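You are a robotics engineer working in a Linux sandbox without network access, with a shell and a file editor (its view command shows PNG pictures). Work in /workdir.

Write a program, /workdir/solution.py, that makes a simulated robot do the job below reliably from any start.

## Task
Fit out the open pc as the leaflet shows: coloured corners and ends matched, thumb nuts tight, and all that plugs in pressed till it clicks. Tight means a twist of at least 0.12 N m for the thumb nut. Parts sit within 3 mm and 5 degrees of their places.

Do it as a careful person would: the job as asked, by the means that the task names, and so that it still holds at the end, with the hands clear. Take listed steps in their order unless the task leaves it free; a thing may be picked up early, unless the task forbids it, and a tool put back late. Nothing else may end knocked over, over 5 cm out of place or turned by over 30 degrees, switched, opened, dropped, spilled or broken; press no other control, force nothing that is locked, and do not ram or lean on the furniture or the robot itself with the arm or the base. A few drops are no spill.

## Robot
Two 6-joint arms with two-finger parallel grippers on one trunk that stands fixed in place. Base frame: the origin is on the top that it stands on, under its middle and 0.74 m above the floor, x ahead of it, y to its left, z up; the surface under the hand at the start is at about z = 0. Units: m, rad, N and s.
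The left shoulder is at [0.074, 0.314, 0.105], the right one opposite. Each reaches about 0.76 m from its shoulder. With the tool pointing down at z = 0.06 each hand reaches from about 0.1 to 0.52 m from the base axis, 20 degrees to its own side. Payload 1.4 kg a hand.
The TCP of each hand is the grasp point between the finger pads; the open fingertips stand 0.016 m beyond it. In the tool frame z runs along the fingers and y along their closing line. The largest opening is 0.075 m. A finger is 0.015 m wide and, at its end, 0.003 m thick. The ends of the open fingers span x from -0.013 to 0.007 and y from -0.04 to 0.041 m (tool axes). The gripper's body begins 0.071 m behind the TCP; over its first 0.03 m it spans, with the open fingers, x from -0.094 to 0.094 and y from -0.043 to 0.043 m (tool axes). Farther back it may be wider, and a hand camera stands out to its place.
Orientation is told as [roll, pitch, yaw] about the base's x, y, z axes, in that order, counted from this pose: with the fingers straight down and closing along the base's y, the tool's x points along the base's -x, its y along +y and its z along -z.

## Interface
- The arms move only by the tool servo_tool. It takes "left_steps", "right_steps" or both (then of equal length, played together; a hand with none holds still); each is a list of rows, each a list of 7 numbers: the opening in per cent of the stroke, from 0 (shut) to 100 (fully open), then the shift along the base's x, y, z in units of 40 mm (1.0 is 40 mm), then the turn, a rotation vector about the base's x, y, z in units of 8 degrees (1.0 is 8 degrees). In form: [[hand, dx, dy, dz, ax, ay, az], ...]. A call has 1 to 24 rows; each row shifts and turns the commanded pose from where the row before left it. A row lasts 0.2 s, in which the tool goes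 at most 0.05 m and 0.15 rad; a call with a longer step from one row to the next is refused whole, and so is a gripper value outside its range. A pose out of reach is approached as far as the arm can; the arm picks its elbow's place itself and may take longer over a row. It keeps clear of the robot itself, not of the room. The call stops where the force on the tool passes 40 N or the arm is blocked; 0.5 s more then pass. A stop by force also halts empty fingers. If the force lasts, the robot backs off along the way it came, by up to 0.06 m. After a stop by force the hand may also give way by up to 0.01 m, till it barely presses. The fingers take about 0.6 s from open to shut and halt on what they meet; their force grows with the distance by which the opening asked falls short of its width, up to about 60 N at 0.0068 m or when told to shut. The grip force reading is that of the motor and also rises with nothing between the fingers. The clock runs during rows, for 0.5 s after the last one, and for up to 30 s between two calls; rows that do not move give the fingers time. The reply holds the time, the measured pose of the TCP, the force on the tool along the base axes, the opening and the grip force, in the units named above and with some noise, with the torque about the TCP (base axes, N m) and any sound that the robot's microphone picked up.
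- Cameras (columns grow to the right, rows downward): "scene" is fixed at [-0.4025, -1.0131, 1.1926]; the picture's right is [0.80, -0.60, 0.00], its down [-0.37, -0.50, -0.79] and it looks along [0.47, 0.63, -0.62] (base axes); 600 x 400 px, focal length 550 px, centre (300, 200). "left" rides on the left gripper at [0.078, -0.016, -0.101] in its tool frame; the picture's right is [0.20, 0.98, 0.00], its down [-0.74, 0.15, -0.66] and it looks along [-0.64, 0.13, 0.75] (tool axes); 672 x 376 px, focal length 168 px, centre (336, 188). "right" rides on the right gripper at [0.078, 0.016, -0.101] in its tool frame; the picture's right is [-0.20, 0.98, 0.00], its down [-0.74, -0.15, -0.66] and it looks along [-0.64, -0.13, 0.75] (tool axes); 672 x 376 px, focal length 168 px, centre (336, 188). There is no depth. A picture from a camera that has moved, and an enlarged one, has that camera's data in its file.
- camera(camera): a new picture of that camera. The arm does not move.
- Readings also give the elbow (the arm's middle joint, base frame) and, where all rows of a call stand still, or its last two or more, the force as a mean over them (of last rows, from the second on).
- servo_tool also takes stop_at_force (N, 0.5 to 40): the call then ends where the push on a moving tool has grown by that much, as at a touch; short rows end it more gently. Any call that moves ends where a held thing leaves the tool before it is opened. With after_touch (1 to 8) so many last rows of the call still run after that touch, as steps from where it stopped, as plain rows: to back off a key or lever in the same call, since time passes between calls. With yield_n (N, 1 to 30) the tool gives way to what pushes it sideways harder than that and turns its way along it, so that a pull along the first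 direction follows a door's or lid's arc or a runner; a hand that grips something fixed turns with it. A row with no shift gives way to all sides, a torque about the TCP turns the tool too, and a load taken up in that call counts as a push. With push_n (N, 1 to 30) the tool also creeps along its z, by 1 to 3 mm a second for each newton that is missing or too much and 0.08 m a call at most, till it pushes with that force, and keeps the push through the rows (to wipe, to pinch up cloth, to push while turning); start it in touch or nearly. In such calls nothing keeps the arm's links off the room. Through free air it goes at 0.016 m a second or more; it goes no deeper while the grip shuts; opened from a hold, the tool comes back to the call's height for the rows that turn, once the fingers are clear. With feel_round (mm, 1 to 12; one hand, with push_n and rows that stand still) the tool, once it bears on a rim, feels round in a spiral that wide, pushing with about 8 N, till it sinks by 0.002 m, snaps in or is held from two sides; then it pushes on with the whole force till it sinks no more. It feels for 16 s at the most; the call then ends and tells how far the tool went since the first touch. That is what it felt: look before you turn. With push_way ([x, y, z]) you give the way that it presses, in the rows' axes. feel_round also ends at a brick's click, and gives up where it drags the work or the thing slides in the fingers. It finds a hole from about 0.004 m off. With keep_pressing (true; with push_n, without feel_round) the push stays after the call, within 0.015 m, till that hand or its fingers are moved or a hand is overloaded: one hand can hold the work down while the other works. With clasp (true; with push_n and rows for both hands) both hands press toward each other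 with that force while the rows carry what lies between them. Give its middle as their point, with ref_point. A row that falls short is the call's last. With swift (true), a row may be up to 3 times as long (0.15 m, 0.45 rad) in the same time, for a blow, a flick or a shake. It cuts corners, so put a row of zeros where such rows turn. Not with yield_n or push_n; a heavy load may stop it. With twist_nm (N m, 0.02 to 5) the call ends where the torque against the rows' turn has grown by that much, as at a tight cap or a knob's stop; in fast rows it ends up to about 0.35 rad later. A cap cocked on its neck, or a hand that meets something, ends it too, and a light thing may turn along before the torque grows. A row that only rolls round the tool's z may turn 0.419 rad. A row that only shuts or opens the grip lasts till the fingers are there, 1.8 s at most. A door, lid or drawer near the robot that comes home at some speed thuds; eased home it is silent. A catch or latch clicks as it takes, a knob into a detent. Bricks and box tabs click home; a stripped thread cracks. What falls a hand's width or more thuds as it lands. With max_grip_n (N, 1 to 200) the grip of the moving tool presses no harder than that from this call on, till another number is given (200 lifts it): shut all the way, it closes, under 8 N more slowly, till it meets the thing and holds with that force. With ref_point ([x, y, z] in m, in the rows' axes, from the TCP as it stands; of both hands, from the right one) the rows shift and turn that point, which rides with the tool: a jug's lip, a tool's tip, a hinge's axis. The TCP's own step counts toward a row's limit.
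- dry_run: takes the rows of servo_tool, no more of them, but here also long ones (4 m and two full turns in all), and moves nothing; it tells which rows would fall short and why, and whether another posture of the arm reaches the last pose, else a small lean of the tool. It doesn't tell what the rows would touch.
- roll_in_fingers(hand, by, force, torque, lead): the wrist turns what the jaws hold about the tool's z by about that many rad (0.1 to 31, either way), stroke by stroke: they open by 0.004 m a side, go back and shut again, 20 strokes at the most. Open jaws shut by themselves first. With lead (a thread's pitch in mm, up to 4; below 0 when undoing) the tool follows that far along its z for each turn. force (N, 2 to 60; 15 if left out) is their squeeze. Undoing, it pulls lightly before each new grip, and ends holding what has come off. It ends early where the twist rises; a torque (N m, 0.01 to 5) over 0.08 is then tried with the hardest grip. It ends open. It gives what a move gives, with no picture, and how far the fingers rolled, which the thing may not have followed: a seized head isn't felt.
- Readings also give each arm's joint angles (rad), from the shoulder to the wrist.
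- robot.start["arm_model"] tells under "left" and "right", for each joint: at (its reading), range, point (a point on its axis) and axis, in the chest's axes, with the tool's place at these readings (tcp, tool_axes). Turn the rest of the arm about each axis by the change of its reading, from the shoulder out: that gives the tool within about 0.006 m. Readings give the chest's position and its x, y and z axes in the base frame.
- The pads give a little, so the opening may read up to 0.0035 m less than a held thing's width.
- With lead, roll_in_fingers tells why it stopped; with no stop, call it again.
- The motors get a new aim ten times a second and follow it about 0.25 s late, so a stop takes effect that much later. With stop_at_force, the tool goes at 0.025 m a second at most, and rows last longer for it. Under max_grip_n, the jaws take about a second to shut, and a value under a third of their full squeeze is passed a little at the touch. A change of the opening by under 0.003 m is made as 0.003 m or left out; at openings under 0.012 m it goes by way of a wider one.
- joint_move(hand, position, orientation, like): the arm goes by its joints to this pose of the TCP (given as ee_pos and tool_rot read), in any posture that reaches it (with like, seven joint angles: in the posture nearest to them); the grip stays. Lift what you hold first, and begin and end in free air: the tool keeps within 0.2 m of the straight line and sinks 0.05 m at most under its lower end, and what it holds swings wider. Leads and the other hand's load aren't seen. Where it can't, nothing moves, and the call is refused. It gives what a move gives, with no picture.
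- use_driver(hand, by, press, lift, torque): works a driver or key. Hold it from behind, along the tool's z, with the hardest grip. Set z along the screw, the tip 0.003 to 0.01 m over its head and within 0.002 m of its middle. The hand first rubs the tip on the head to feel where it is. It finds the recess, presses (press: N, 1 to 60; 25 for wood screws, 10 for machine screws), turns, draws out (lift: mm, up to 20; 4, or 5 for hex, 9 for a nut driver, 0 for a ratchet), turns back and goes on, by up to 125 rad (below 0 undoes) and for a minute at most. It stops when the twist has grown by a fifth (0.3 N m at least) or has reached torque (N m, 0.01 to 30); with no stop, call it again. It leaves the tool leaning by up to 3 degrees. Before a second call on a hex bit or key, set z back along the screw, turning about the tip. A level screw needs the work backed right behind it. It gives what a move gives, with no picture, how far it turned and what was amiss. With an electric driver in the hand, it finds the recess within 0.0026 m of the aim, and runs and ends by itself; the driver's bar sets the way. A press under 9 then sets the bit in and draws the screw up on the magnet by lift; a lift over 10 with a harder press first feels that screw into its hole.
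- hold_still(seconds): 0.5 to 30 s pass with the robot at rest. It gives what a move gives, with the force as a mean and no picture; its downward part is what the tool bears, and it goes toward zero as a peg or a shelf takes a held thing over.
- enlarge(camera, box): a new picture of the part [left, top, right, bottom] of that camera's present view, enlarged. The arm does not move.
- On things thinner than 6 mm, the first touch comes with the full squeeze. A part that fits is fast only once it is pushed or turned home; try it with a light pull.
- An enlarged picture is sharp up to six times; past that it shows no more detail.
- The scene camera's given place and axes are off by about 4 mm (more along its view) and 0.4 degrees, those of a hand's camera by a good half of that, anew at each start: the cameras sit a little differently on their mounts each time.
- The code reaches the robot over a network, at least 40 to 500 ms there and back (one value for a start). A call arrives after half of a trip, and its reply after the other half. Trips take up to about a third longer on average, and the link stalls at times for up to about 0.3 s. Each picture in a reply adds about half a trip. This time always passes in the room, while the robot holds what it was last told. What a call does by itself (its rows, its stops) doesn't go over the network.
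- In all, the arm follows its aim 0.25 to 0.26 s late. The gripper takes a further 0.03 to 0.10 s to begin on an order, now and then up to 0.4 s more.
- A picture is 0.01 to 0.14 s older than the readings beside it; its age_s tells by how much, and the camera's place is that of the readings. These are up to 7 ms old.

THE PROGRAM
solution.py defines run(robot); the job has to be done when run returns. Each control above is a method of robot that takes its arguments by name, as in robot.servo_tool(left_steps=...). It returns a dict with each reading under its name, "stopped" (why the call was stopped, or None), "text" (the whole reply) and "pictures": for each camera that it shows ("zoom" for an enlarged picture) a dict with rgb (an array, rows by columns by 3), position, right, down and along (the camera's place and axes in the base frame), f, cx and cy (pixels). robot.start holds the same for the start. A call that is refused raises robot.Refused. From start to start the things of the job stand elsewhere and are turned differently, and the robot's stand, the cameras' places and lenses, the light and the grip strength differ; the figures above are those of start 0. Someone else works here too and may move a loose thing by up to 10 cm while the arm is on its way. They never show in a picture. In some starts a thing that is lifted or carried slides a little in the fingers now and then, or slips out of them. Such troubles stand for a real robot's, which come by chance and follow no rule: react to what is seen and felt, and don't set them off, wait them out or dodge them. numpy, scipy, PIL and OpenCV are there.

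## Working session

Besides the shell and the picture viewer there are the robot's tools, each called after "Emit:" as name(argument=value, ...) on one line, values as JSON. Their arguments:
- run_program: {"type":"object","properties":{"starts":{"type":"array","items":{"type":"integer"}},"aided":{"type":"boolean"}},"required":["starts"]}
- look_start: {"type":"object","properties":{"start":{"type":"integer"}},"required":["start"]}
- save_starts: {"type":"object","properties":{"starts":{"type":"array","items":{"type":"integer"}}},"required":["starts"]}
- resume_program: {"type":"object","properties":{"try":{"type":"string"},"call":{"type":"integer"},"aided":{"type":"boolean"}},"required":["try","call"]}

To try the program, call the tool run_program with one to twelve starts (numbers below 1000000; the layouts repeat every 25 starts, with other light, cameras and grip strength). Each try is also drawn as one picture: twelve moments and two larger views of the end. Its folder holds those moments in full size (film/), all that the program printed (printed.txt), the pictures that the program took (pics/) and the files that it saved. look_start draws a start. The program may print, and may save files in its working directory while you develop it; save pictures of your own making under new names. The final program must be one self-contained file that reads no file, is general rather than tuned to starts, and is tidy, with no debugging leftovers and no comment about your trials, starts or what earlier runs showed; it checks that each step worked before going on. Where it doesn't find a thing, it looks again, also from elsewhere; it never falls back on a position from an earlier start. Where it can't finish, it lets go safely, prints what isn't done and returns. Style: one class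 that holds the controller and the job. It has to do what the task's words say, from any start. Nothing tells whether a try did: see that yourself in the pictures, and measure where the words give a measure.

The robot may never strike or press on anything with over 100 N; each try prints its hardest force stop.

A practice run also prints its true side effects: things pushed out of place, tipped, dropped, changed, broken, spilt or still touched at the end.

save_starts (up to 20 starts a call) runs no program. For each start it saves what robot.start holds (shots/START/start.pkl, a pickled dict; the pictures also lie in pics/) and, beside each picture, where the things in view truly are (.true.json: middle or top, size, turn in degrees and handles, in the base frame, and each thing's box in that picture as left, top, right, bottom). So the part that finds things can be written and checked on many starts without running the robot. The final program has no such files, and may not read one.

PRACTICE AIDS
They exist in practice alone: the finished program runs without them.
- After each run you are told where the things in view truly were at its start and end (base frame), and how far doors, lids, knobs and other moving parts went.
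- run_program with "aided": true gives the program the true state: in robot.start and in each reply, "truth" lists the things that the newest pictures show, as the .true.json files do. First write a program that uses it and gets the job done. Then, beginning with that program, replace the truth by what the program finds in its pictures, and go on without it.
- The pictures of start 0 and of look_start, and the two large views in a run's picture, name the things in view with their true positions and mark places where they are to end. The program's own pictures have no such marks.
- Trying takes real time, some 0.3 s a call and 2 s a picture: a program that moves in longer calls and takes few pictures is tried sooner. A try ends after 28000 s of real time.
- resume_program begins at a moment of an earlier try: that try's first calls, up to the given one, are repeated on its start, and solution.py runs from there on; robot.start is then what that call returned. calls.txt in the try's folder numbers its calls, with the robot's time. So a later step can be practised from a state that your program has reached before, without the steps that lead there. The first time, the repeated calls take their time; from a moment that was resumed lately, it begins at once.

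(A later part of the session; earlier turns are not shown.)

```bash
cd /workdir; cat src/d_vision.py src/h_calib.py
```

```text
# ---------------------------------------------------------------- seeing shapes

def project(view, points):
    """Pixels (from the picture's corner) of points given in the camera's axes."""
    depth = np.maximum(points[..., 2:], 1e-3)
    return points[..., :2] / depth * view.f + view.centre


def rays(view, pixels):
    flat = (np.asarray(pixels, float) - view.centre) / view.f
    return np.concatenate([flat, np.ones(flat.shape[:-1] + (1,))], -1)


def sample(image, pixels):
    """The image's values at rows of pixels."""
    at = (pixels - 0.5).astype(np.float32)
    values = cv2.remap(image, at[..., 0], at[..., 1], cv2.INTER_LINEAR, borderMode=cv2.BORDER_REPLICATE)
    return values.astype(np.float32)


def tones(rgb, white):
    """Log brightness and log colour ratios, all zero for the table's own grey."""
    scaled = np.log(rgb / white.astype(np.float32) + 0.08) - np.float32(math.log(1.08))
    red, green, blue = scaled[..., 0], scaled[..., 1], scaled[..., 2]
    return np.stack([(red + green + blue) / 3, red - green, blue - green], -1)


def likeness(tone, paint):
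    """How well tones match a paint, from 0 to 1."""
    spec = PAINT_TABLE[paint]
    off = ((tone[..., 0] - spec[..., 0]) / spec[..., 3]) ** 2
    off += ((tone[..., 1] - spec[..., 1]) ** 2 + (tone[..., 2] - spec[..., 2]) ** 2) / spec[..., 4] ** 2
    return 1 / (1 + (off / 3) ** 2)


def cast(view, scene, pixels):
    """What the pixels see of a scene, a list of (shape, its pose in the camera's axes)."""
    direction = rays(view, pixels)
    count = len(direction)
    hit = Record(depth=np.full(count, np.inf), thing=np.full(count, -1), solid=np.full(count, -1),
                 paint=np.zeros(count, int), normal=np.zeros((count, 3)))
    for index, (shape, frame) in enumerate(scene):
        eye = inverse(frame)[:3, 3]
        local = direction @ frame[:3, :3]
        corners = apply(frame, shape.corners)
        flat = project(view, corners)
        low, high = flat.min(1), flat.max(1)
        inside = ((pixels[:, 0] >= low[:, :1]) & (pixels[:, 0] <= high[:, :1])
                  & (pixels[:, 1] >= low[:, 1:]) & (pixels[:, 1] <= high[:, 1:]))
        for k in np.nonzero(inside.any(1) & (corners[..., 2].max(1) > 0))[0]:
            chosen, solid = np.nonzero(inside[k])[0], shape.solids[k]
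            slope = local[chosen] @ solid.planes[:, :3].T
            slope[np.abs(slope) < 1e-12] = 1e-12
            reach = -(solid.planes[:, :3] @ eye + solid.planes[:, 3]) / slope
            entry = np.where(slope < 0, reach, -np.inf)
            near, far = entry.max(1), np.where(slope > 0, reach, np.inf).min(1)
            won = (near <= far) & (near > 0) & (near < hit.depth[chosen])
            chosen = chosen[won]
            hit.depth[chosen], hit.thing[chosen], hit.solid[chosen] = near[won], index, k
            hit.paint[chosen] = solid.paint
            hit.normal[chosen] = solid.planes[entry[won].argmax(1), :3] @ frame[:3, :3].T
    return hit


def outline(view, scene, most=500, spacing=7.0):
    """Points on the edges of the scene's first shape that show in the view, with the paints beside them."""
    shape, frame = scene[0]
    ends = apply(frame, shape.ends)
    normals = shape.normals @ frame[:3, :3].T
    facing = np.einsum("eij,ej->ei", normals, unit(ends.mean(1))) < 0
    smooth = np.einsum("ej,ej->e", normals[:, 0], normals[:, 1]) > 0.8
    wanted = np.where(smooth, facing[:, 0] != facing[:, 1], facing.any(1))
    index = np.nonzero(wanted & (ends[..., 2].max(1) > 0.02))[0]
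    flat = project(view, np.concatenate([ends[index, :, :2], np.maximum(ends[index, :, 2:], 0.02)], -1))
    counts = np.minimum(np.linalg.norm(flat[:, 1] - flat[:, 0], axis=1) / spacing, 400)
    counts = (counts + (index * 0.618) % 1).astype(int)
    edge = np.repeat(index, counts)
    part = (np.arange(len(edge)) - np.repeat(np.cumsum(counts) - counts, counts) + 0.5) / np.repeat(counts, counts)
    points = ends[edge, 0] + part[:, None] * (ends[edge, 1] - ends[edge, 0])
    pixels = project(view, points)
    keep = np.nonzero((points[:, 2] > 0.02) & (pixels > 5).all(1) & (pixels < view.size - 5).all(1))[0]
    keep = keep[::max(1, len(keep) // (3 * most))]
    edge, points, pixels = edge[keep], points[keep], pixels[keep]
    along = unit(project(view, points + 1e-4 * unit(ends[edge, 1] - ends[edge, 0])) - pixels)
    across = along[:, ::-1] * [1, -1]
    hit = cast(view, scene, np.concatenate([pixels + k * across for k in (-2.5, -0.3, 0.3, 2.5)]))
    depth, thing, solid, paint = (a.reshape(4, -1) for a in (hit.depth, hit.thing, hit.solid, hit.paint))
    normal = hit.normal.reshape(4, -1, 3)
    level = np.abs(depth[1:3] - points[:, 2]) < 1.5 * MM
    seen = ((thing[1:3] == 0) & (solid[1:3] == shape.owner[edge]) & level).any(0)
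    seen &= (depth[1:3] > points[:, 2] - 1.5 * MM).all(0)
    plain = (paint[0] == paint[1]) & (paint[2] == paint[3])
    crease = (normal[1] * normal[2]).sum(1) < 0.7
    keep = np.nonzero(seen & plain & ((paint[1] != paint[2]) | crease))[0]
    if len(keep) > most:
        keep = keep[np.linspace(0, len(keep) - 1, most).astype(int)]
    return Record(local=apply(inverse(frame), points[keep]), pixels=pixels[keep], across=across[keep],
                  along=along[keep], paints=paint[1:3, keep].T, edge=edge[keep])


def find_edges(view, marks, reach, most=4):
    """For each outline point the likeliest picture edges across it: their offsets and merits."""
    steps = np.arange(-reach - 4, reach + 5)
    line = marks.pixels[:, None] + steps[:, None] * marks.across[:, None]
    profile = sum(sample(view.rgb, line + k * marks.along[:, None]) for k in (-2.0, 0.0, 2.0)) / 3
    slope = np.linalg.norm(profile[:, 5:-3] - profile[:, 3:-5], axis=2)
    before = tones((profile[:, 1:-7] + profile[:, 2:-6]) / 2, view.white)
    after = tones((profile[:, 6:-2] + profile[:, 7:-1]) / 2, view.white)
    change = after - before
    contrast = np.minimum(np.linalg.norm(change, axis=2), 2.5 * slope / (profile[:, 4:-4].mean(2) + 12))
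    first, second = marks.paints[:, :1], marks.paints[:, 1:]
    merit = contrast ** 2 / (contrast ** 2 + 0.15 ** 2) * likeness(before, first) * likeness(after, second)
    expected = PAINT_TABLE[second, :3] - PAINT_TABLE[first, :3]
    expected[..., 0] *= np.abs(expected[..., 0]) > 0.7
    size = np.linalg.norm(expected, axis=2)
    agree = (change * expected).sum(2) / (size + 1e-6) / (np.linalg.norm(change, axis=2) + 1e-6)
    known = (first > 0) & (second > 0) & (size > 0.3)
    merit *= np.where(known, np.clip(0.25 + 1.5 * agree, 0.03, 1), 1)
    peak = np.zeros(slope.shape, bool)
    peak[:, 1:-1] = (slope[:, 1:-1] >= slope[:, :-2]) & (slope[:, 1:-1] > slope[:, 2:])
    merit *= peak & (line[:, 4:-4] > 2).all(2) & (line[:, 4:-4] < view.size - 2).all(2)
    best = np.clip(np.argsort(-merit, 1)[:, :most], 1, slope.shape[1] - 2)
    left, mid, right = (np.take_along_axis(slope, best + k, 1) for k in (-1, 0, 1))
    offset = best - reach + np.clip(0.5 * (left - right) / np.minimum(left - 2 * mid + right, -1e-6), -0.5, 0.5)
    return offset, np.take_along_axis(merit, best, 1)


def edge_motion(view, frame, marks):
    """Pixels that each outline point moves across its edge per step of the shape in its own axes."""
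    points = apply(frame, marks.local)
    depth = points[:, 2:]
    pull = np.c_[marks.across, -(marks.across * points[:, :2]).sum(1, keepdims=True) / depth] * view.f / depth
    pull = pull @ frame[:3, :3]
    return np.c_[np.cross(marks.local, pull), pull]


def fit(views, shape, guess, spread, others=(), rounds=3, most=400):
    """Lays a shape's edges on those of the views.

    guess is its pose and spread the covariance of a step from there; others are shapes with poses
    that may hide it or lie behind it. Gives the pose, what the views tell of it, and the share of
    its edges that were found."""
    prior = np.linalg.inv(spread)
    frame, unsure = guess, spread
    out = Record(pose=guess, information=np.zeros((6, 6)), found=0.0, count=0)
    for turn in range(rounds):
        rows, offsets, merits = [], [], []
        for view in views:
            to_camera = inverse(view.pose)
            scene = [(s, to_camera @ f) for s, f in [(shape, frame), *view.own, *others]]
            marks = outline(view, scene, most)
            if len(marks.edge) < 6:
                continue
            motion = edge_motion(view, scene[0][1], marks)
            sway = np.sqrt(np.einsum("ni,ij,nj->n", motion, unsure, motion))
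            reach = int(np.clip(2.5 * np.percentile(sway, 80) + 3, 6, 70))
            offset, merit = find_edges(view, marks, reach, 6)
            rows.append(motion)
            offsets.append(offset)
            merits.append(merit)
        if not rows:
            return out
        motion, offset, merit = np.concatenate(rows), np.concatenate(offsets), np.concatenate(merits)
        step, information, found = settle(motion, offset, merit, prior, gap(guess, frame), unsure, turn == 0)
        frame = nudged(frame, step)
        out = Record(pose=frame, information=information, found=found, count=len(motion))
        if turn > 0 and np.abs(motion @ step).max() < 1.0:
            break
        moved = np.outer(step, step) * 0.1
        unsure = np.linalg.inv(prior + information / 25) + moved
    return out


def settle(motion, offset, merit, prior, drift, unsure, search):
    """The step that brings most outline points onto good edges, tried from several beginnings."""
    sway = math.sqrt(np.einsum("ni,ij,nj->", motion, unsure, motion) / len(motion))
    steps = np.zeros((1, 6))
    if search and sway > 1.5:
        root = np.linalg.cholesky(unsure)
        _, modes = np.linalg.eigh(root.T @ motion.T @ motion @ root)
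        grid = np.linspace(-2.6, 2.6, int(np.clip(2.2 * sway, 7, 27)) // 2 * 2 + 1)
        trial = np.array(list(itertools.product(grid, grid))) @ (root @ modes[:, -2:]).T
        some = slice(None, None, max(1, len(motion) // 150))
        miss = offset[some] - (trial @ motion[some].T)[..., None]
        score = (merit[some] / (1 + (miss / max(2.0, 0.25 * sway)) ** 2)).max(2).mean(1)
        score = score.reshape(len(grid), -1).astype(np.float32)
        tops = np.nonzero((score >= cv2.dilate(score, np.ones((3, 3)))).ravel())[0]
        steps = np.r_[steps, trial[tops[np.argsort(-score.ravel()[tops])[:4]]]]
    share = min(1.0, 40 / len(motion))
    width = max(0.4 * sway, 2.0)
    for _ in range(16):
        miss = offset - (steps @ motion.T)[..., None]
        pull = merit * np.exp(-0.5 * (miss / width) ** 2)
        total = pull.sum(2) + 0.12
        weight = pull.sum(2) / total * share / width ** 2
        target = (pull * miss).sum(2) / total * share / width ** 2
        information = (motion.T * weight[:, None]) @ motion
        slope = target @ motion - (steps + drift) @ prior
        steps = steps + np.linalg.solve(information + prior, slope[..., None])[..., 0]
        width = max(0.75 * width, 1.0)
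    miss = offset - (steps @ motion.T)[..., None]
    found = (merit * np.exp(-0.5 * (miss / 1.5) ** 2)).max(2).mean(1)
    best = np.argmax(found - 0.004 * np.einsum("si,ij,sj->s", steps + drift, prior, steps + drift))
    return steps[best], information[best], float(found[best])



def root(information, floor):
    """Weights for a step, from what is known of it and the least doubt that remains."""
    return np.linalg.cholesky(np.linalg.inv(np.linalg.inv(information + np.eye(6)) + floor)).T


def on_level(view, pixels, height):
    """Where the rays of these pixels reach this height."""
    direction = rays(view, pixels) @ view.pose[:3, :3].T
    return view.pose[:3, 3] + direction * (height - view.pose[2, 3]) / np.minimum(direction[:, 2:], -1e-3)


def shown(view, points):
    """The share of these points that lie in the view."""
    pixels = project(view, apply(inverse(view.pose), points))
    return ((pixels > 0) & (pixels < view.size)).all(-1).mean(-1)


def table_colour(views):
    """The colour in which a camera shows the grey table, from the pixels that look at its near part."""
    colours = []
    for view in views:
        ends = on_level(view, pixel_grid(view.size, 6).reshape(-1, 2), 0)
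        colours.append(view.rgb[3::6, 3::6].reshape(-1, 3)[(np.abs(ends[:, :2] - [0.24, 0]) < [0.22, 0.6]).all(1)])
    colours = np.concatenate(colours).astype(np.float32)
    white = np.full(3, 140.0)
    for brightness, colour in ((0.8, 0.25), (0.6, 0.15), (0.5, 0.08), (0.4, 0.05)):
        tone = tones(colours, white)
        white = np.median(colours[(np.abs(tone[:, 0]) < brightness) & (length(tone[:, 1:]) < colour)], 0)
    return white

    # ------------------------------------------------------------ getting to know the robot and the room

    def wake(self):
        """Lifts both hands away from the table and learns how their cameras sit and see."""
        self.chart()
        for arm in self.arms:
            ready = self.posture(arm, 0, 0.24, 0.24, 0.45)
            self.glide(arm, [arm.joints + [0, -0.3, 0.2, 0, 0, 0], ready])
            self.anchor(arm)
            self.note(self.robot.hold_still(seconds=1.0))
            whole = self.robot.camera(camera=arm.name)["pictures"][arm.name]
            arm.given_mount = arm.mount = inverse(chain(arm.side, arm.joints).tool) @ camera_pose(whole)

    def sweep(self, arm, headings):
        """Pictures of the table from a ring of high postures; they also tell its colour."""
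        views = []
        for heading in headings:
            self.travel(arm, self.posture(arm, heading, 0.24, 0.24, 0.45), rest=1)
            views += self.panorama(arm)
        self.park(arm)
        arm.white = table_colour(views)
        return [Record(**{**vars(view), "white": arm.white}) for view in views]

    def panorama(self, arm):
        return [self.picture(arm, arm.lens.size * [column, 0.25], 2) for column in (0.28, 0.72)]

    def survey(self, places, stops):
        """Pictures that show these places on the table from several sides."""
        options = []
        for arm in self.arms:
            joints = self.viewpoints(arm, self.random.choice(places, 3000), (0.22, 0.42))[:250]
            options += [(arm, q) for q in joints[self.room(arm, joints, arm.opening, arm.load) > 0.03]]
        eyes = np.array([self.links(arm, joints).tool @ arm.mount for arm, joints in options])
        lens = self.arms[0].lens
        local = apply(inverse(eyes), places)
        pixels = project(lens, local) / lens.size
        framed = (np.abs(pixels[..., 0] - 0.5) < 0.45) & (np.abs(pixels[..., 1] - 0.22) < 0.2)
        sight = eyes[:, None, :3, 3] - places
        worth = framed * np.minimum(1, 0.3 * unit(sight)[..., Z] / np.maximum(local[..., Z], 0.1))
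        known = relief(self.scene(), 0 * self.ground)
        for share in (0.1, 0.2, 0.35, 0.5):
            worth *= room_over(known, places + share * sight) >= 0
        need, chosen = np.ones(len(places)), []
        for _ in range(stops):
            best = int(np.argmax(worth @ need))
            chosen.append(options[best])
            need *= 1 - 0.7 * worth[best]
            worth *= np.minimum(1, length(eyes[:, :3, 3] - eyes[best, :3, 3]) / 0.12)[:, None]
        views = []
        for arm in self.arms:
            goals = [joints for owner, joints in chosen if owner is arm]
            if goals:
                self.park(self.other(arm))
                views += [view for _ in self.tour(arm, goals) for view in self.panorama(arm)]
        return views

    def tour(self, arm, goals):
        """Visits these joint angles, the nearest first, and pauses at each that can be reached."""
        while goals:
            waypoints = self.route(arm, goals.pop(np.abs(np.array(goals) - arm.joints).max(1).argmin()))
            if waypoints:
                self.glide(arm, waypoints, rest=2)
                yield

    def find_pc(self, views):
        """Finds the PC roughly, from its large green board."""
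        boards = []
        for view in views:
            tone = tones(view.rgb, view.white)
            green = cv2.morphologyEx(np.uint8((tone[..., 1] < -0.25) & (tone[..., 2] < -0.12)), cv2.MORPH_CLOSE,
                                     np.ones((7, 7)))
            rows, columns = np.nonzero(green[::4, ::4])
            boards.append(on_level(view, 4.0 * np.c_[columns, rows], 0.012))
        cells = np.int32((np.concatenate(boards)[:, :2] - MAP_LOW) / 0.01)
        cells = cells[(cells >= 0).all(1) & (cells < MAP_SIZE // 5).all(1)]
        seen = np.zeros(MAP_SIZE // 5, np.float32)
        seen[cells[:, 0], cells[:, 1]] = 1
        crowd = cv2.GaussianBlur(cv2.blur(seen, (19, 19)), (0, 0), 2)
        middle = np.r_[MAP_LOW + (np.array(np.unravel_index(crowd.argmax(), crowd.shape)) + 0.5) * 0.01, 0]
        best = Record(found=0)
        for heading in (0, 0.2, -0.2, 0.4, -0.4, 0.6, -0.6):
            guess = pose(spin(Z, heading), middle - spin(Z, heading) @ [0, 0.04, 0])
            for view in sorted(views, key=lambda v: -shown(v, apply(guess, self.pc.shape.skin)))[:3]:
                result = fit([view], self.pc.shape, guess, doubt(3, 14), rounds=5)
                best = max(best, result, key=lambda r: r.found)
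            if best.found > 0.3:
                self.pc.pose = pose(spin(Z, math.atan2(best.pose[1, 0], best.pose[0, 0])), best.pose[:3, 3] * [1, 1, 0])
                return
        raise Trouble("the PC was not found")

    def calibrate(self):
        """Looks at the PC from all round to learn how far the readings are off."""
        unknown = box("any", (-400, 500), (-1500, 1500), (0, 90)) + box("any", (125, 500), (-1500, 1500), (0, 300))
        self.levels = relief([(body(unknown), self.pc.pose)], self.ground)
        sightings, tips = [], []
        for arm in self.arms:
            distance = length(self.pc.pose[:3, 3] - shoulder(arm.side))
            options = self.viewpoints(arm, np.tile(self.pc.pose[:3, 3], (4000, 1)), (0.18, max(0.3, distance - 0.1)))[:200]
            options = options[self.room(arm, options, arm.opening, None, self.other(arm)) > 0.03]
            chosen = [options[0]]
            while len(chosen) < 10:
                spread = length((options[:, None] - np.array(chosen)) * [2.5, 2, 1.5, 1.5, 1.5, 0.6]).min(1)
                chosen.append(options[spread.argmax()])
            for _ in self.tour(arm, chosen):
                view = self.look_at(arm, apply(self.pc.pose, 0.8 * self.pc.shape.skin))
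                unsure = 1 if sum(seen.arm is arm for seen, *_ in sightings) < 3 else 0.15
                spread = about(inverse(view.pose) @ self.pc.pose, doubt(3, 14)) + doubt(1, 10)
                result = home_in([view], self.pc.shape, self.pc.pose, unsure * spread, [], self.random)
                if result.found > 0.32:
                    sightings.append((view, inverse(view.pose) @ result.pose, result.information))
                if len(chosen) % 3 == 0:
                    tips.append(self.look_at(arm, apply(self.tool(arm), [[0, y, 0] for y in (-0.045, 0.045)]), 0.012))
                if len(sightings) > 1:
                    self.adjust(sightings, tips if not chosen else [])
            self.park(arm)
        self.adjust(sightings, tips)
        if min(sum(view.arm is arm for view, *_ in sightings) for arm in self.arms) < 5:
            raise Trouble("the PC could not be seen well enough")

    def adjust(self, sightings, tips):
        """Fits the stand's lean, the PC's place, the joints' offsets and the cameras' mounts to what was seen."""
        mounts = []
        for arm in self.arms:
            own = [Record(**{**vars(view), "pose": arm.given_mount, "own": []}) for view in tips if view.arm is arm]
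            result = fit(own, fingers_shape(round(arm.width, 4)), np.eye(4), doubt(0.3, 2.5), rounds=5)
            if result.found > 0.2:
                mounts.append((arm, inverse(arm.given_mount) @ result.pose, root(result.information, doubt(0.3, 0.3))))
        weights = [root(information, doubt(0.05, 0.25)) for *_, information in sightings]
        start = self.pc.pose
        spreads = np.r_[0.015, 0.015, 0.004, 0.1, 0.05, 0.05, np.tile([0.04] * 6 + [0.004] * 3 + [0.0025] * 3, 2)]

        def misfit(values):
            self.stand = pose(exp_rot([*values[:2], 0]), [0, 0, values[2]])
            self.pc.pose = start @ pose(spin(Z, values[3]), [*values[4:6], 0])
            out = [values / spreads]
            for arm, own in zip(self.arms, values[6:].reshape(2, 12)):
                arm.offsets, arm.mount = own[:6], nudged(arm.given_mount, own[6:])
                mine = [k for k, (view, *_) in enumerate(sightings) if view.arm is arm]
                if mine:
                    tools = self.links(arm, np.array([sightings[k][0].joints for k in mine])).tool
                    steps = gap(tools @ arm.mount @ np.array([sightings[k][1] for k in mine]), self.pc.pose)
                    out += [weights[k] @ step for k, step in zip(mine, steps)]
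            return np.concatenate(out + [weight @ gap(arm.mount @ seen, np.eye(4)) for arm, seen, weight in mounts])

        misfit(least_squares(misfit, 0 * spreads, x_scale=spreads, loss="soft_l1", f_scale=3, max_nfev=30).x)
```

```bash
cd /workdir; cat src/d_vision2.py src/i_find.py
```

```text
# ---------------------------------------------------------------- finding shapes

PROBES = 40
SEARCH_ORDER = ["red", "blue", "green", "metal", "slate", "black", "yellow"]
DIRECTIONS = np.array([(math.sqrt(1 - z * z) * math.cos(2.4 * k), math.sqrt(1 - z * z) * math.sin(2.4 * k), z)
                       for k, z in enumerate(np.linspace(-0.99, 0.99, 80))])


def pixel_grid(size, step):
    return np.stack(np.meshgrid(*[np.arange(step / 2, n, step) for n in size]), -1)


def template(shape, direction):
    """What a shape shows from one side: points on its faces, just outside it, and on and along its edges."""
    if direction not in shape.templates:
        extent = length(shape.high - shape.low)
        distance = max(0.3, 1.5 * extent)
        camera = pose(axes_from(-DIRECTIONS[direction], [1, 2, 3]), shape.middle + distance * DIRECTIONS[direction])
        view = Record(f=260 * distance / extent, centre=np.full(2, 150.0), size=np.full(2, 300))
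        scene = [(shape, inverse(camera))]
        pixels = pixel_grid(view.size, 5).reshape(-1, 2)
        hit = cast(view, scene, pixels)
        painted = np.nonzero(hit.paint)[0]
        painted = painted[np.argsort(hit.paint[painted], kind="stable")]
        weights = np.cumsum(np.bincount(hit.paint)[hit.paint[painted]] ** -0.55)
        faces = painted[np.searchsorted(weights, (np.arange(PROBES) + 0.5) / PROBES * weights[-1])]
        marks = outline(view, scene, 400, 3.0)
        pick = lambda among: among[np.linspace(0, len(among) - 1, PROBES).astype(int)]
        beyond = cast(view, scene, np.concatenate([marks.pixels + k * marks.across for k in (-3, 3)])).thing < 0
        rim = pick(np.nonzero(beyond)[0])
        rim, outward = rim % len(marks.edge), np.where(rim < len(marks.edge), -1, 1)[:, None]
        edges = np.r_[rim[::2], pick(np.arange(len(marks.edge)))[::2]]
        along = unit(np.diff(shape.ends[marks.edge[edges]], axis=1)[:, 0])
        shape.templates[direction] = (
            np.r_[apply(camera, rays(view, pixels[faces]) * hit.depth[faces, None]),
                  marks.local[rim] + (3 * MM + 0.02 * extent) * outward * marks.across[rim] @ camera[:3, :2].T,
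                  marks.local[edges], marks.local[edges] + MM * along].astype(np.float32),
            np.r_[hit.paint[faces], marks.paints[rim].max(1)])
    return shape.templates[direction]


def sketch(view, step=2):
    """A coarse version of a view: its tones, the run of its edges, and the depth of what is known in it."""
    tone = tones(cv2.GaussianBlur(view.rgb, (0, 0), 0.4 * step).astype(np.float32), view.white)
    dx, dy = (cv2.Sobel(tone, -1, *order, scale=step / 16) for order in ((1, 0), (0, 1)))
    xx, yy, xy = (dx * dx).sum(2), (dy * dy).sum(2), (dx * dy).sum(2)
    field = np.dstack([yy - xx, -2 * xy, xx + yy]) / (xx + yy + 0.04 ** 2)[..., None]
    size = view.size // step
    tone, field = (cv2.resize(image, tuple(size), interpolation=cv2.INTER_AREA) for image in (tone, field))
    spread = cv2.GaussianBlur(field, (0, 0), 1.6)
    layers = np.dstack([tone, spread[..., :2] / (spread[..., 2:] + 0.12), np.full(size[::-1], 9, np.float32)])
    plain = (likeness(tone, PAINT_NAMES.index("table")) > 0.5) & (field[..., 2] < 0.25)
    return Record(pose=view.pose, f=view.f / step, centre=view.centre / step, size=size, plain=plain,
                  layers=layers.astype(np.float16))


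def cover(view, scene):
    """Enters known things into a sketch's depth."""
    pixels = pixel_grid(view.size, 2)
    hit = cast(view, [(shape, inverse(view.pose) @ frame) for shape, frame in scene], pixels.reshape(-1, 2))
    depth = np.minimum(hit.depth, 9).reshape(pixels.shape[:2]).astype(np.float32)
    depth = cv2.resize(depth, tuple(view.size), interpolation=cv2.INTER_NEAREST)
    view.layers[..., 5] = np.minimum(view.layers[..., 5], depth)


def read_layers(view, local):
    """A sketch's layers behind points in the camera's axes, their pixels, and whether they show."""
    pixels = local[..., :2] / np.maximum(local[..., 2:], np.float32(1e-3)) * np.float32(view.f) + np.float32(view.centre)
    column, row = (np.clip(pixels[..., k], 0, view.size[k] - 1).astype(np.int32) for k in (0, 1))
    values = view.layers.reshape(-1, 6).take(row * view.size[0] + column, 0).astype(np.float32)
    inside = (np.abs(pixels[..., 0] - column) < 1) & (np.abs(pixels[..., 1] - row) < 1)
    return values, pixels, inside & (local[..., 2] < values[..., 5] + 0.008) & (local[..., 2] > 0.02)


def resemblance(views, shape, frames, most=4):
    """How well the shape at each of these poses matches the best placed sketches, from 0 to 1."""
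    middles = apply(frames, shape.middle)
    corners = apply(frames, shape.middle + 0.3 * (shape.high - shape.low) * [[1, 1, 1], [1, -1, 1], [-1, 1, 1], [-1, -1, 1]])
    worth = np.zeros((len(views), len(frames)))
    for k, view in enumerate(views):
        local = apply(inverse(view.pose), corners)
        steep = unit(view.pose[:3, 3] - middles)[:, Z]
        worth[k] = read_layers(view, local)[2].mean(1) * np.minimum(view.f / np.abs(local[:, 0, Z]) / 600, 1) * (0.4 + steep)
    worth *= worth >= np.sort(worth, 0)[-min(most, len(views))]
    total, weight = np.zeros(len(frames)), np.full(len(frames), 0.15)
    for view, own in zip(views, worth):
        chosen = np.nonzero(own > 0.1)[0]
        if len(chosen) == 0:
            continue
        seen = (inverse(view.pose) @ frames[chosen]).astype(np.float32)
        sides, index = np.unique(((inverse(seen)[:, :3, 3] - shape.middle) @ DIRECTIONS.T).argmax(1), return_inverse=True)
        points, paints = (np.array(column)[index] for column in zip(*[template(shape, side) for side in sides]))
        values, pixels, shows = read_layers(view, apply(seen, points))
        face, rim, edge, ahead = (slice(k * PROBES, (k + 1) * PROBES) for k in range(4))
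        like = likeness(values[:, :2 * PROBES], paints)
        dx, dy = np.moveaxis(pixels[:, ahead] - pixels[:, edge], -1, 0)
        run = (values[:, edge, 3] * (dx * dx - dy * dy) + values[:, edge, 4] * 2 * dx * dy) / (dx * dx + dy * dy + 1e-9)
        spill = like[:, rim] * (1 - likeness(np.zeros(3), paints[:, rim]))
        colour, spill, run = ((value * shows[:, part]).sum(1) / (shows[:, part].sum(1) + 2)
                              for value, part in ((like[:, face], face), (spill, rim), (run, edge)))
        share = own[chosen] * shows.mean(1)
        total[chosen] += share * colour ** 1.5 * (1 - 0.7 * spill) * (0.2 + np.maximum(run, -0.1))
        weight[chosen] += share
    return total / weight


def hints(views, paint, allowed, random, count):
    """Rays through pixels of this paint that nothing known explains and that end at allowed places."""
    eyes, ways = [], []
    for view in views:
        rows, columns = np.nonzero(~view.plain & (view.layers[..., 5] > 1))
        like = likeness(view.layers[rows, columns].astype(np.float32), paint) > 0.6
        rows, columns = rows[like], columns[like]
        pixels = np.c_[columns, rows][random.permutation(len(rows))[:3000]] + 0.5
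        pixels = pixels[allowed(on_level(view, pixels, 0.02))]
        ways.append(rays(view, pixels) @ view.pose[:3, :3].T)
        eyes.append(np.tile(view.pose[:3, 3], (len(pixels), 1)))
    eyes, ways = np.concatenate(eyes), np.concatenate(ways)
    chosen = random.integers(len(eyes), size=count) if len(eyes) else []
    return eyes[chosen], ways[chosen]


def thin_out(frames, scores, shape, count, apart):
    """Indices of the best poses, no two of which put the shape in nearly the same place."""
    left, kept = np.argsort(-scores)[:1500], []
    ends = apply(frames, [shape.low, shape.high])
    while len(left) and len(kept) < count:
        kept.append(left[0])
        left = left[length(ends[left] - ends[left[0]]).max(1) > apart]
    return kept


def search(views, kind, allowed, random, tries=6000):
    """Poses at which the sketches may show this kind of thing, with their scores, the best first."""
    shape, frames = kind.shape, []
    for paint in kind.marks:
        eyes, ways = hints(views, PAINT_NAMES.index(paint), allowed, random, tries // len(kind.marks))
        own = skin([s for s in shape.solids if PAINT_NAMES[s.paint] == paint], 4 * MM)
        turn = spin(Z, random.uniform(-math.pi, math.pi, len(eyes))) @ random.choice(kind.rests, len(eyes))
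        turn = exp_rot(random.normal(size=(len(eyes), 3)) * min(kind.leans, 1) * 0.12) @ turn if len(eyes) else turn
        floor = (shape.bulk[0].points @ turn[:, Z].T).min(0) - random.choice(kind.heights, len(eyes)) * MM
        marks = np.einsum("nij,nj->ni", turn, random.choice(own, len(eyes)))
        ends = eyes + ways * ((marks[:, Z] - floor - eyes[:, Z]) / np.minimum(ways[:, Z], -1e-3))[:, None]
        frames.append(pose(turn, ends - marks))
    frames = np.concatenate(frames)
    frames = frames[allowed(apply(frames, shape.middle))]
    if len(frames) == 0:
        return frames, np.zeros(0)
    scores = resemblance(views, shape, frames, 3)
    size = length(shape.high - shape.low)
    for keep, brood, sway in ((150, 8, 1), (80, 12, 0.8), (50, 16, 0.6), (30, 20, 0.45), (20, 24, 0.3), (16, 24, 0.2)):
        best = thin_out(frames, scores, shape, keep, 0.008 + 0.2 * size * sway)
        parents = np.repeat(frames[best], brood, 0)
        steps = random.normal(size=(len(parents), 6)) * sway * (random.random((len(parents), 6)) < 0.6)
        turn = exp_rot(steps[:, :3] * [0.15 * kind.leans, 0.15 * kind.leans, 0.2]) @ parents[:, :3, :3]
        middles = apply(parents, shape.middle) + steps[:, 3:] * (0.003 + 0.04 * size) * [1, 1, 0.5]
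        young = pose(turn, middles - turn @ shape.middle)
        young[:, Z, 3] -= apply(young, shape.bulk[0].points)[..., Z].min(1) - np.clip(
            apply(young, shape.bulk[0].points)[..., Z].min(1), -2 * MM, (max(kind.heights) + 2) * MM)
        frames = np.r_[frames[best], young[allowed(middles)]]
        scores = resemblance(views, shape, frames)
    best = thin_out(frames, scores, shape, 30, 0.008)
    return frames[best], scores[best]


def about(frame, spread):
    """The covariance of a step in a frame's own axes, from that of a step of its parent."""
    back = frame[:3, :3].T
    carry = np.block([[back, np.zeros((3, 3))], [-back @ np.cross(np.eye(3), frame[:3, 3]), back]])
    return carry @ spread @ carry.T


def resting(frame, point, degrees, millimetres):
    """The covariance of a step in a frame's own axes, from spreads in the room's axes at a point of it."""
    return about(pose(frame[:3, :3], -frame[:3, :3] @ point), doubt(degrees, millimetres))


def turned(frame, point, angle):
    """The frame turned about the upright line through one of its points."""
    pivot = pose(position=apply(frame, point))
    return pivot @ pose(spin(Z, angle)) @ inverse(pivot) @ frame


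def mistakable(kind, frame):
    """The poses for which this one is easily taken: the same thing turned round."""
    marked = np.concatenate([s.points for s in kind.shape.solids if PAINT_NAMES[s.paint] == kind.marks[0]])
    pivots = [kind.shape.middle] + [(marked.min(0) + marked.max(0)) / 2] * int(kind.shape.high[X] > 0.06)
    return [turned(frame, pivot, k * math.pi / 2) for pivot in pivots for k in kind.doubles]


def weigh(views, kind, guess, others, millimetres=4):
    """Fits a thing to each of the views that show it best; gives the mean pose and how well it fits."""
    shape = kind.shape
    middle = apply(guess, shape.middle)
    points = apply(guess, shape.skin[::len(shape.skin) // 24 + 1])
    worth = [read_layers(view.sketch, apply(inverse(view.pose), points))[2].mean() ** 2
             * min(1.5, view.f / length(middle - view.pose[:3, 3]) / 1000) for view in views]
    lean = 4 if kind.leans else 0.7
    spread = resting(guess, shape.middle, [lean, lean, 4], [millimetres, millimetres, 2.5])
    floor = resting(guess, shape.middle, 0.5, 2.0 if len(views) > 1 else 0.05)
    total, pull, found, weight = np.linalg.inv(spread) / 9, np.zeros(6), 0, 0.2
    for k in np.argsort(worth)[::-1][:3]:
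        if worth[k] > 0.15:
            result = fit([views[k]], shape, guess, spread, others, 3, 200)
            weights = root(result.information, floor)
            information = weights.T @ weights * result.found
            total, pull = total + information, pull + information @ gap(guess, result.pose)
            found, weight = found + worth[k] * result.found, weight + worth[k]
    frame = nudged(guess, np.linalg.solve(total, pull))
    return Record(pose=frame, found=found / weight, look=resemblance([v.sketch for v in views], shape, frame[None])[0])


def overlap(shape, frame, scene):
    """The share of a shape that lies well inside the things of a scene."""
    points = apply(frame, shape.middle + 0.6 * (shape.skin - shape.middle))
    inside = [room_beside(other.solids, apply(inverse(place), points)) < -MM for other, place in scene
              if length(apply(place, other.middle) - apply(frame, shape.middle)) < 0.25]
    return np.any(inside, 0).mean() if inside else 0.0


def detect(views, kind, allowed, scene, random):
    """The likeliest thing of this kind that the views show and that is not in the scene yet, or None."""
    merit = lambda seen: seen.found * math.sqrt(max(seen.look, 0)) * (overlap(kind.shape, seen.pose, scene) < 0.3)
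    sightings = []
    for _ in range(2):
        tried = np.array([apply(seen.pose, kind.shape.middle) for seen in sightings[:1]] + [9 * UP])
        frames, scores = search([view.sketch for view in views], kind,
                                lambda p: allowed(p) & (length(p[:, None] - tried).min(1) > 0.07 * len(sightings[:1])), random)
        sightings += [weigh(views, kind, frame, scene) for frame in frames[:5]]
        sightings.sort(key=merit, reverse=True)
        if not sightings or merit(sightings[0]) > 0.33:
            break
    if sightings:
        sightings += [weigh(views, kind, frame, scene) for frame in mistakable(kind, sightings[0].pose)]
        best = max(sightings, key=merit)
        best.merit = merit(best)
        return best if best.merit > 0.08 else None


def clutter(views, places):
    """How high things stand at these places that are neither the bare table nor known."""
    heights, standing = np.zeros(len(places)), np.arange(len(places))
    masks = [(cv2.erode(np.uint8(view.layers[..., 5] > 1), np.ones((5, 5))) > 0,
              cv2.erode(np.uint8(view.plain), np.ones((2, 2))) == 0) for view in views]
    for height in (0.005, 0.025, 0.045, 0.065, 0.085):
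        seen, taken = np.zeros((2, len(standing)))
        for view, (unknown, marked) in zip(views, masks):
            local = apply(inverse(view.pose), places[standing] + height * UP)
            _, pixels, shows = read_layers(view, local)
            column, row = np.clip(pixels, 0, view.size - 1).astype(int).T
            weight = shows * unknown[row, column] * np.minimum(1, 0.3 / np.maximum(local[:, Z], 0.01)) ** 2
            seen, taken = seen + weight, taken + weight * marked[row, column]
        standing = standing[taken > 0.8 * seen + 0.2]
        heights[standing] = height + 0.01
    return heights


def hunt(views, shape, guess, spread, others, random):
    """Searches the views for a shape as far as spread allows, and fits it."""
    coarse = [sketch(view, 4) for view in views]
    for view, own in zip(views, coarse):
        cover(own, view.own + others)
    scale = np.linalg.cholesky(spread).T
    steps = random.normal(size=(1500, 6)) * 1.2
    for keep, sway in ((60, 0.45), (40, 0.3), (20, 0.2), (10, 0.12), (3, 0)):
        frames = nudged(guess, steps @ scale)
        scores = resemblance(coarse, shape, frames) * np.exp(-0.008 * (steps ** 2).sum(1))
        kept = thin_out(frames, scores, shape, keep, 0.03 * length(shape.high - shape.low))
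        steps = np.r_[steps[kept], np.repeat(steps[kept], 14, 0) + random.normal(size=(14 * len(kept), 6)) * sway]
    return max((fit(views, shape, frame, spread / 9, others, 5) for frame in frames[kept]), key=lambda seen: seen.found)


def home_in(views, shape, guess, spread, others, random, enough=0.45, wider=1):
    """Fits a shape to the views; where its edges are not found at once, searches for a clearly better pose."""
    near = fit(views, shape, guess, spread, others, 5)
    if near.found >= enough:
        return near
    far = hunt(views, shape, guess, spread * wider ** 2, others, random)
    return far if far.found > 1.1 * near.found else near


def register(view, shape, frame, point, others, random):
    """Moves a view's camera so that a known shape shows in it at its pose, most truly near a point."""
    spread = resting(frame, apply(inverse(frame), point), [0.4, 0.4, 0.8], [3, 3, 2])
    seen = home_in([view], shape, frame, spread, others, random, 0.3, 1.5)
    shift = frame @ inverse(seen.pose)
    trace('   register', view.arm.name, 'found %.2f' % seen.found, log_rot(shift[:3, :3]) / DEG, (apply(shift, point) - point) / MM, level=1.5)  #dbg
    view.pose, view.tool = shift @ view.pose, shift @ view.tool
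    view.own = [(view.own[0][0], view.tool)] + view.own[1:]
    return seen.found


def bedded(kind, frame, eye):
    """The pose with its tilt and its distance from an eye put right, where such a thing would rest near there."""
    ups = kind.rests[:, Z]
    up = ups[(ups @ frame[Z, :3]).argmax()]
    middle = apply(frame, kind.shape.middle)
    if not kind.leans:
        turn = exp_rot(np.cross(frame[:3, :3] @ up, UP)) @ frame[:3, :3]
        frame = pose(turn, middle - turn @ kind.shape.middle)
    lowest = apply(frame, kind.shape.bulk[0].points)[:, Z].min()
    rise = min(np.r_[0, kind.heights] * MM - lowest, key=abs)
    return shifted(frame, rise * (eye - middle) / (eye - middle)[Z]) if lowest < 0 or abs(rise) < 4 * MM else frame


def aligned(kind, frame, like):
    """Of the poses in which a thing looks the same, the one nearest to like."""
    same = frame @ (kind.turns if len(kind.turns) <= 4 else pose(spin(Z, np.arange(360) * DEG)))
    return same[np.einsum("nij,ij->n", same[:, :3, :3], like[:3, :3]).argmax()]

    # ------------------------------------------------------------ finding the things

    def workable(self, points):
        """Which of these points lie on the work area around the PC and within an arm's reach."""
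        x, y, _ = np.moveaxis(apply(inverse(self.pc.pose), points), -1, 0)
        return ((points[..., X] > 0) & (points[..., X] < 0.69) & (np.abs(y) < 0.52)
                & (np.hypot(points[..., X] - 0.06, np.abs(points[..., Y]) - 0.3) < 0.66))

    def work_area(self, spacing, covered=False):
        """Places on the table of the work area that nothing known covers, or else on top of what does."""
        places = np.array([(x, y, 0) for x in np.arange(0.01, 0.7, spacing) for y in np.arange(-0.9, 0.95, spacing)])
        places = places[self.workable(places)]
        places[:, Z] = np.maximum(-room_over(relief(self.scene(), self.fixtures), places), 0)
        return places[places[:, Z] < (0.06 if covered else 3 * MM)]

    def prepare(self, views, without=()):
        """Gives each view a sketch in which the known things are entered."""
        for view in views:
            view.sketch = sketch(view)
            cover(view.sketch, view.own + self.scene(without) + [(fixtures_shape(), np.eye(4))])
        return views

    def find_leaflets(self, views):
        """Finds the leaflet behind the PC and its neighbour."""
        shape = leaflet_shape()
        for beside in (0, -0.665):
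            guess = self.pc.pose @ pose(position=[0.17, beside, 0])
            foot = apply(guess, [[x, y, 1.7 * x] for x in (0, 0.04) for y in np.linspace(-0.25 - beside / 2, 0.25, 5)])
            best = sorted(views, key=lambda view: -shown(view, foot))[:8]
            seen = max((fit(best, shape, guess @ pose(position=[x, y, 0]), doubt([0.2, 0.5, 1.2], [7, 9, 0.3]),
                            self.scene(), 3, 60) for x in np.linspace(-0.03, 0.03, 4) for y in np.linspace(-0.04, 0.04, 5)),
                       key=lambda result: result.found)
            self.things.append(Record(kind=None, shape=shape, seat=None,
                                      pose=seen.pose if seen.found > 0.25 else guess @ pose(position=[-0.035, 0, 0])))

    def take_stock(self, first_views):
        """Looks over the work area and enters the parts, their holders and whatever else stands there."""
        for view in first_views:
            view.tool = self.links(view.arm, view.joints).tool
            view.pose, view.own[0] = view.tool @ view.arm.mount, (view.own[0][0], view.tool)
        views = self.survey(self.work_area(0.03), 12) + first_views
        return self.read_stock(views)

    def read_stock(self, views):
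        self.things = []
        self.find_leaflets(views)
        self.prepare(views)
        wanted = [kind for kind in self.kinds for _ in kind.seats]
        for kind in sorted(wanted, key=lambda k: SEARCH_ORDER.index(k.marks[0])) + holder_kinds():
            self.things.append(Record(kind=kind, shape=kind.shape, pose=None, last=None, seat=None))
            self.spot(views, self.things[-1], self.workable)
        self.map_clutter(views, self.workable)
        return views

    def spot(self, views, thing, allowed):
        """Enters where the views show a thing that is missing."""
        outside = lambda points: (np.abs(apply(inverse(self.pc.pose), points)[:, :2]) > self.pc.shape.high[:2]).any(1)
        seen = detect(views, thing.kind, lambda p: allowed(p) & (outside(p) | (thing.kind.leans > 1)), self.scene(), self.random)
        thing.seen = seen  #dbg
        if seen:
            thing.pose = seen.pose
            for view in views:
                cover(view.sketch, [(thing.shape, thing.pose)])

    def look_around(self, place, radius, stops, parts):
        """Looks anew at the table around a place, for these parts and for whatever else stands there."""
        near = lambda points: self.workable(points) & (length((points - place)[..., :2]) < radius)
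        before = [part.pose for part in parts]
        for part in parts:
            part.pose = None
        places = self.work_area(0.03, any(part.kind.leans > 1 for part in parts))
        views = self.prepare(self.survey(places[near(places)], stops)) if near(places).any() else []
        for part, frame in zip(parts, before) if views else []:
            self.spot(views, part, near)
            trace('look_around', part.kind.name, radius, *([part.pose[:3, 3] / MM, 'up', part.pose[Z, :3], 'merit %.2f' % part.seen.merit] if part.seen else ['nothing']))  #dbg
            part.pose = frame if part.pose is None else part.pose
        if views:
            self.map_clutter(views, near)

    def look_for(self, part):
        """Looks for a part that is missing: near its last place, and then all over."""
        for radius, stops in ((0.14, 5), (0.25, 7), (2, 12))[2 * (part.last is None):]:
            self.look_around(self.pc.pose[:3, 3] if part.last is None else part.last, radius, stops, [part])
            if part.pose is not None:
                return

    def map_clutter(self, views, seen):
        """Raises the ground outside the work area, and at the places seen where unknown things stand."""
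        cells = np.stack(np.meshgrid(*[np.arange(0, n, 2) for n in MAP_SIZE], indexing="ij"), -1)
        places = np.dstack([MAP_LOW + (cells + 1) * CELL, 0 * cells[..., 0]])
        heights = np.where(self.workable(places) | (np.abs(places[..., Y]) < 0.25), self.clutter * ~seen(places), 0.09)
        free = seen(places) & (room_over(relief(self.scene(), self.fixtures), places + 6 * MM * UP, 9) > 8 * MM)
        heights[free] = clutter([view.sketch for view in views], places[free])
        heights = cv2.morphologyEx(np.float32(heights), cv2.MORPH_OPEN, np.ones((2, 2)))
        self.clutter = cv2.morphologyEx(heights, cv2.MORPH_CLOSE, np.ones((3, 3)))
        self.ground = np.maximum(self.fixtures, np.kron(self.clutter, np.ones((2, 2), np.float32)))
        self.chart()
```

```bash
cd /workdir; cat dev/all.py dev/ed.py dev/pick.py dev/lg.sh dev/sec.sh; cat dev/tab.py | head -40; ls runs | tail -20; ls dev exp
```

```text
import glob,sys,pickle,json,os,time
exec(compile(''.join(open(f).read() for f in sorted(glob.glob('/workdir/src/*.py')))+open('/workdir/exp/dev.py').read(),'/tmp/all.py','exec'))
open('/tmp/all.py','w').write(''.join(open(f).read() for f in sorted(glob.glob('/workdir/src/*.py')))+open('/workdir/exp/dev.py').read())
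class Dummy: start=None; Refused=Exception
def load(pattern): return restore(Dummy(),sorted(glob.glob('/workdir/runs/'+pattern))[-1])
def draw(view,scene,most=3000,im=None,gamma=0.7,spacing=3,col=(255,0,255)):
    im=(255*(view.rgb/255.)**gamma).astype(np.uint8) if im is None else im
    for p in outline(view,[(s,inverse(view.pose)@f) for s,f in scene],most,spacing).pixels: im[int(p[1]),int(p[0])]=col
    return im
def grid(ims,cols=3,name='/tmp/b.png',sc=1):
    ims=list(ims)
    while len(ims)%cols: ims.append(0*ims[0])
    im=np.vstack([np.hstack(ims[i:i+cols]) for i in range(0,len(ims),cols)])
    cv2.imwrite(name,(im if sc==1 else cv2.resize(im,None,fx=sc,fy=sc,interpolation=cv2.INTER_AREA))[...,::-1])
def truth(start):
    T=[]
    for f in glob.glob(f'/workdir/shots/{start%25}/pics/*.true.json'):
        T+=[t for t in json.load(open(f))['things'] if not any(u['name']==t['name'] and u['centre']==t['centre'] for u in T)]
    return T
def check(a,start):
    T=truth(start); out=[]; P=[t for t in a.things if t.kind and t.pose is not None]
    A=[];B=[]
    for t in P:
        c=[u['centre'] for u in T if u['name'].endswith(t.kind.name)]; m=apply(t.pose,t.shape.middle)
        if c and length(np.array(c)-m).min()<.05: A.append(m); B.append(c[length(np.array(c)-m).argmin()])
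    A=np.array(A);B=np.array(B); s=least_squares(lambda x:(apply(pose(spin(Z,x[0]),[x[1],x[2],0]),A)-B).ravel(),[0,0,0],loss='soft_l1',f_scale=.003).x; W=pose(spin(Z,s[0]),[s[1],s[2],0])
    for t in a.things:
        if not t.kind: out.append('leaf%s'%np.round((inverse(a.pc.pose)@t.pose)[:2,3]*1e3)); continue
        if t.pose is None: out.append(t.kind.name[:4]+' NONE'); continue
        c=[u['centre'] for u in T if u['name'].endswith(t.kind.name)]; m=apply(W@t.pose,t.shape.middle); e=length(np.array(c)-m).min()*1e3 if c else 999
        if 'holder' in t.kind.name: out.append('%s %d'%(t.kind.name[:4],math.atan2(t.pose[1,0],t.pose[0,0])/DEG)); continue
        if e>7 or t.seen.merit<.15: out.append('%s %.2f %s'%(t.kind.name[:4],t.seen.merit,'%.0f'%e if e<30 else np.round(m*1e3)))
    print(start,' | '.join(out))
def shots(run,lo=0,hi=1e9,name=None):
    f=open(sorted(glob.glob('/workdir/runs/'+run))[-1]+'/views.pk','rb')
    while True:
        try: d=pickle.load(f)
        except EOFError: return
        if d['n']>hi: return
        if d['n']>=lo and (name is None or d['name']==name): yield d
def sub(f,a,b,n=1):
    f='/workdir/src/'+f if '/' not in f else f
    s=open(f).read(); assert s.count(a)>=1,(f,a); open(f,'w').write(s.replace(a,b) if n==0 else s.replace(a,b,n))
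def between(f,a,b,new):
    f='/workdir/src/'+f if '/' not in f else f
    s=open(f).read(); i=s.index(a); j=s.index(b,i+1) if b else len(s); open(f,'w').write(s[:i]+new+s[j:])
import cv2,glob,sys,numpy as np
# usage: pick.py run:call_name ...
ims=[]
for a in sys.argv[1:]:
    r,n=a.split(':'); lo=int(n.split('_')[0]); nm=n.split('_')[1]
    fs=[f for f in sorted(glob.glob('/workdir/runs/%s/v*_%s*.jpg'%(r.replace('s','_start'),nm))) if int(f.split('/v')[-1][:4])>=lo]
    n0=fs[0].split('/v')[-1][:4]; ims+=[cv2.imread(f) for f in fs if f.split('/v')[-1][:4]==n0]
c=1 if len(ims)==1 else 2 if len(ims)<=6 else 3
while len(ims)%c: ims.append(0*ims[0])
im=np.vstack([np.hstack(ims[i:i+c]) for i in range(0,len(ims),c)])
if c==3: im=cv2.resize(im,None,fx=.75,fy=.75,interpolation=cv2.INTER_AREA)
cv2.imwrite('/tmp/b.png',im)
#!/bin/sh
# summary of troubles in runs
for d in /workdir/runs/$1*; do echo "--- $(basename $d)"; grep -E "^==|Trying|FAILED|HEARD|While|Error" $d/log.txt | sed 's/Trying again: //; s/^== /\n/' | cut -c1-${2:-90} | uniq -c | awk '{c=$1; $1=""; printf "%s%s", $0, (c>1? " x" c ";":";")} END{print ""}' | sed 's/; *;/\n/g' | grep ";.*[a-z]" ; done
#!/bin/sh
awk -v a="== $2" '/^==/{p=index($0,a)==1} p' /workdir/runs/$1/log.txt
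import re,sys,glob
rows={}
for f in sorted(glob.glob('/workdir/runs/'+sys.argv[1]+'*/log.txt')):
    s=f.split('start')[1].split('/')[0]
    for sec in open(f).read().split('== ')[1:]:
        name=sec.split('\n')[0][4:].strip()
        seen=re.findall(r'  seen \[(.*?)\] height (\S+)',sec); pr=re.findall(r'pressed (\d+) F \[.*?(\S+) *\] (\w+)',sec); se=re.findall(r'seated.*?found (\S+) \[(.*?)\]',sec)
        if seen: rows.setdefault(name,[]).append('%2s first %s h%s n%d | %s | %s'%(s,' '.join(seen[0][0].split()),seen[0][1],len(seen),'/'.join(pr[-1]) if pr else '', ' '.join(se[-1][1].split()) if se else ''))
for k,v in rows.items():
    if len(sys.argv)<3 or any(a in k for a in sys.argv[2:]): print(k); print('\n'.join(v[:12]))
020_start17
020_start2
020_start7
021_start11
022_start11
023_start11
024_start11
025_start11
026_start11
027_start11
028_start11
029_start11
030_start11
031_start11
032_start0
032_start1
032_start4
032_start5
032_start6
032_start8
dev:
all.py
ba.py
base.py
det.py
ed.py
ff.py
fr.py
fr2.py
kin1.py
kin2.py
kin3.py
kin4.py
kin5.py
kin6.py
lg.sh
lib.py
mont.py
paint.py
pc_cams.pkl
pc_cams2.pkl
pf.py
pf2.py
pf3.py
pick.py
reg.py
sec.sh
sh.py
sv.py
t.py
tab.py
views.py

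exp:
dev.py
e1.py
e2.py
e3.py
e4.py
e5.py
e6.py
e7.py
e8.py
e9.py
full.py
r1.py
r2.py
s1.py
s2.py
```

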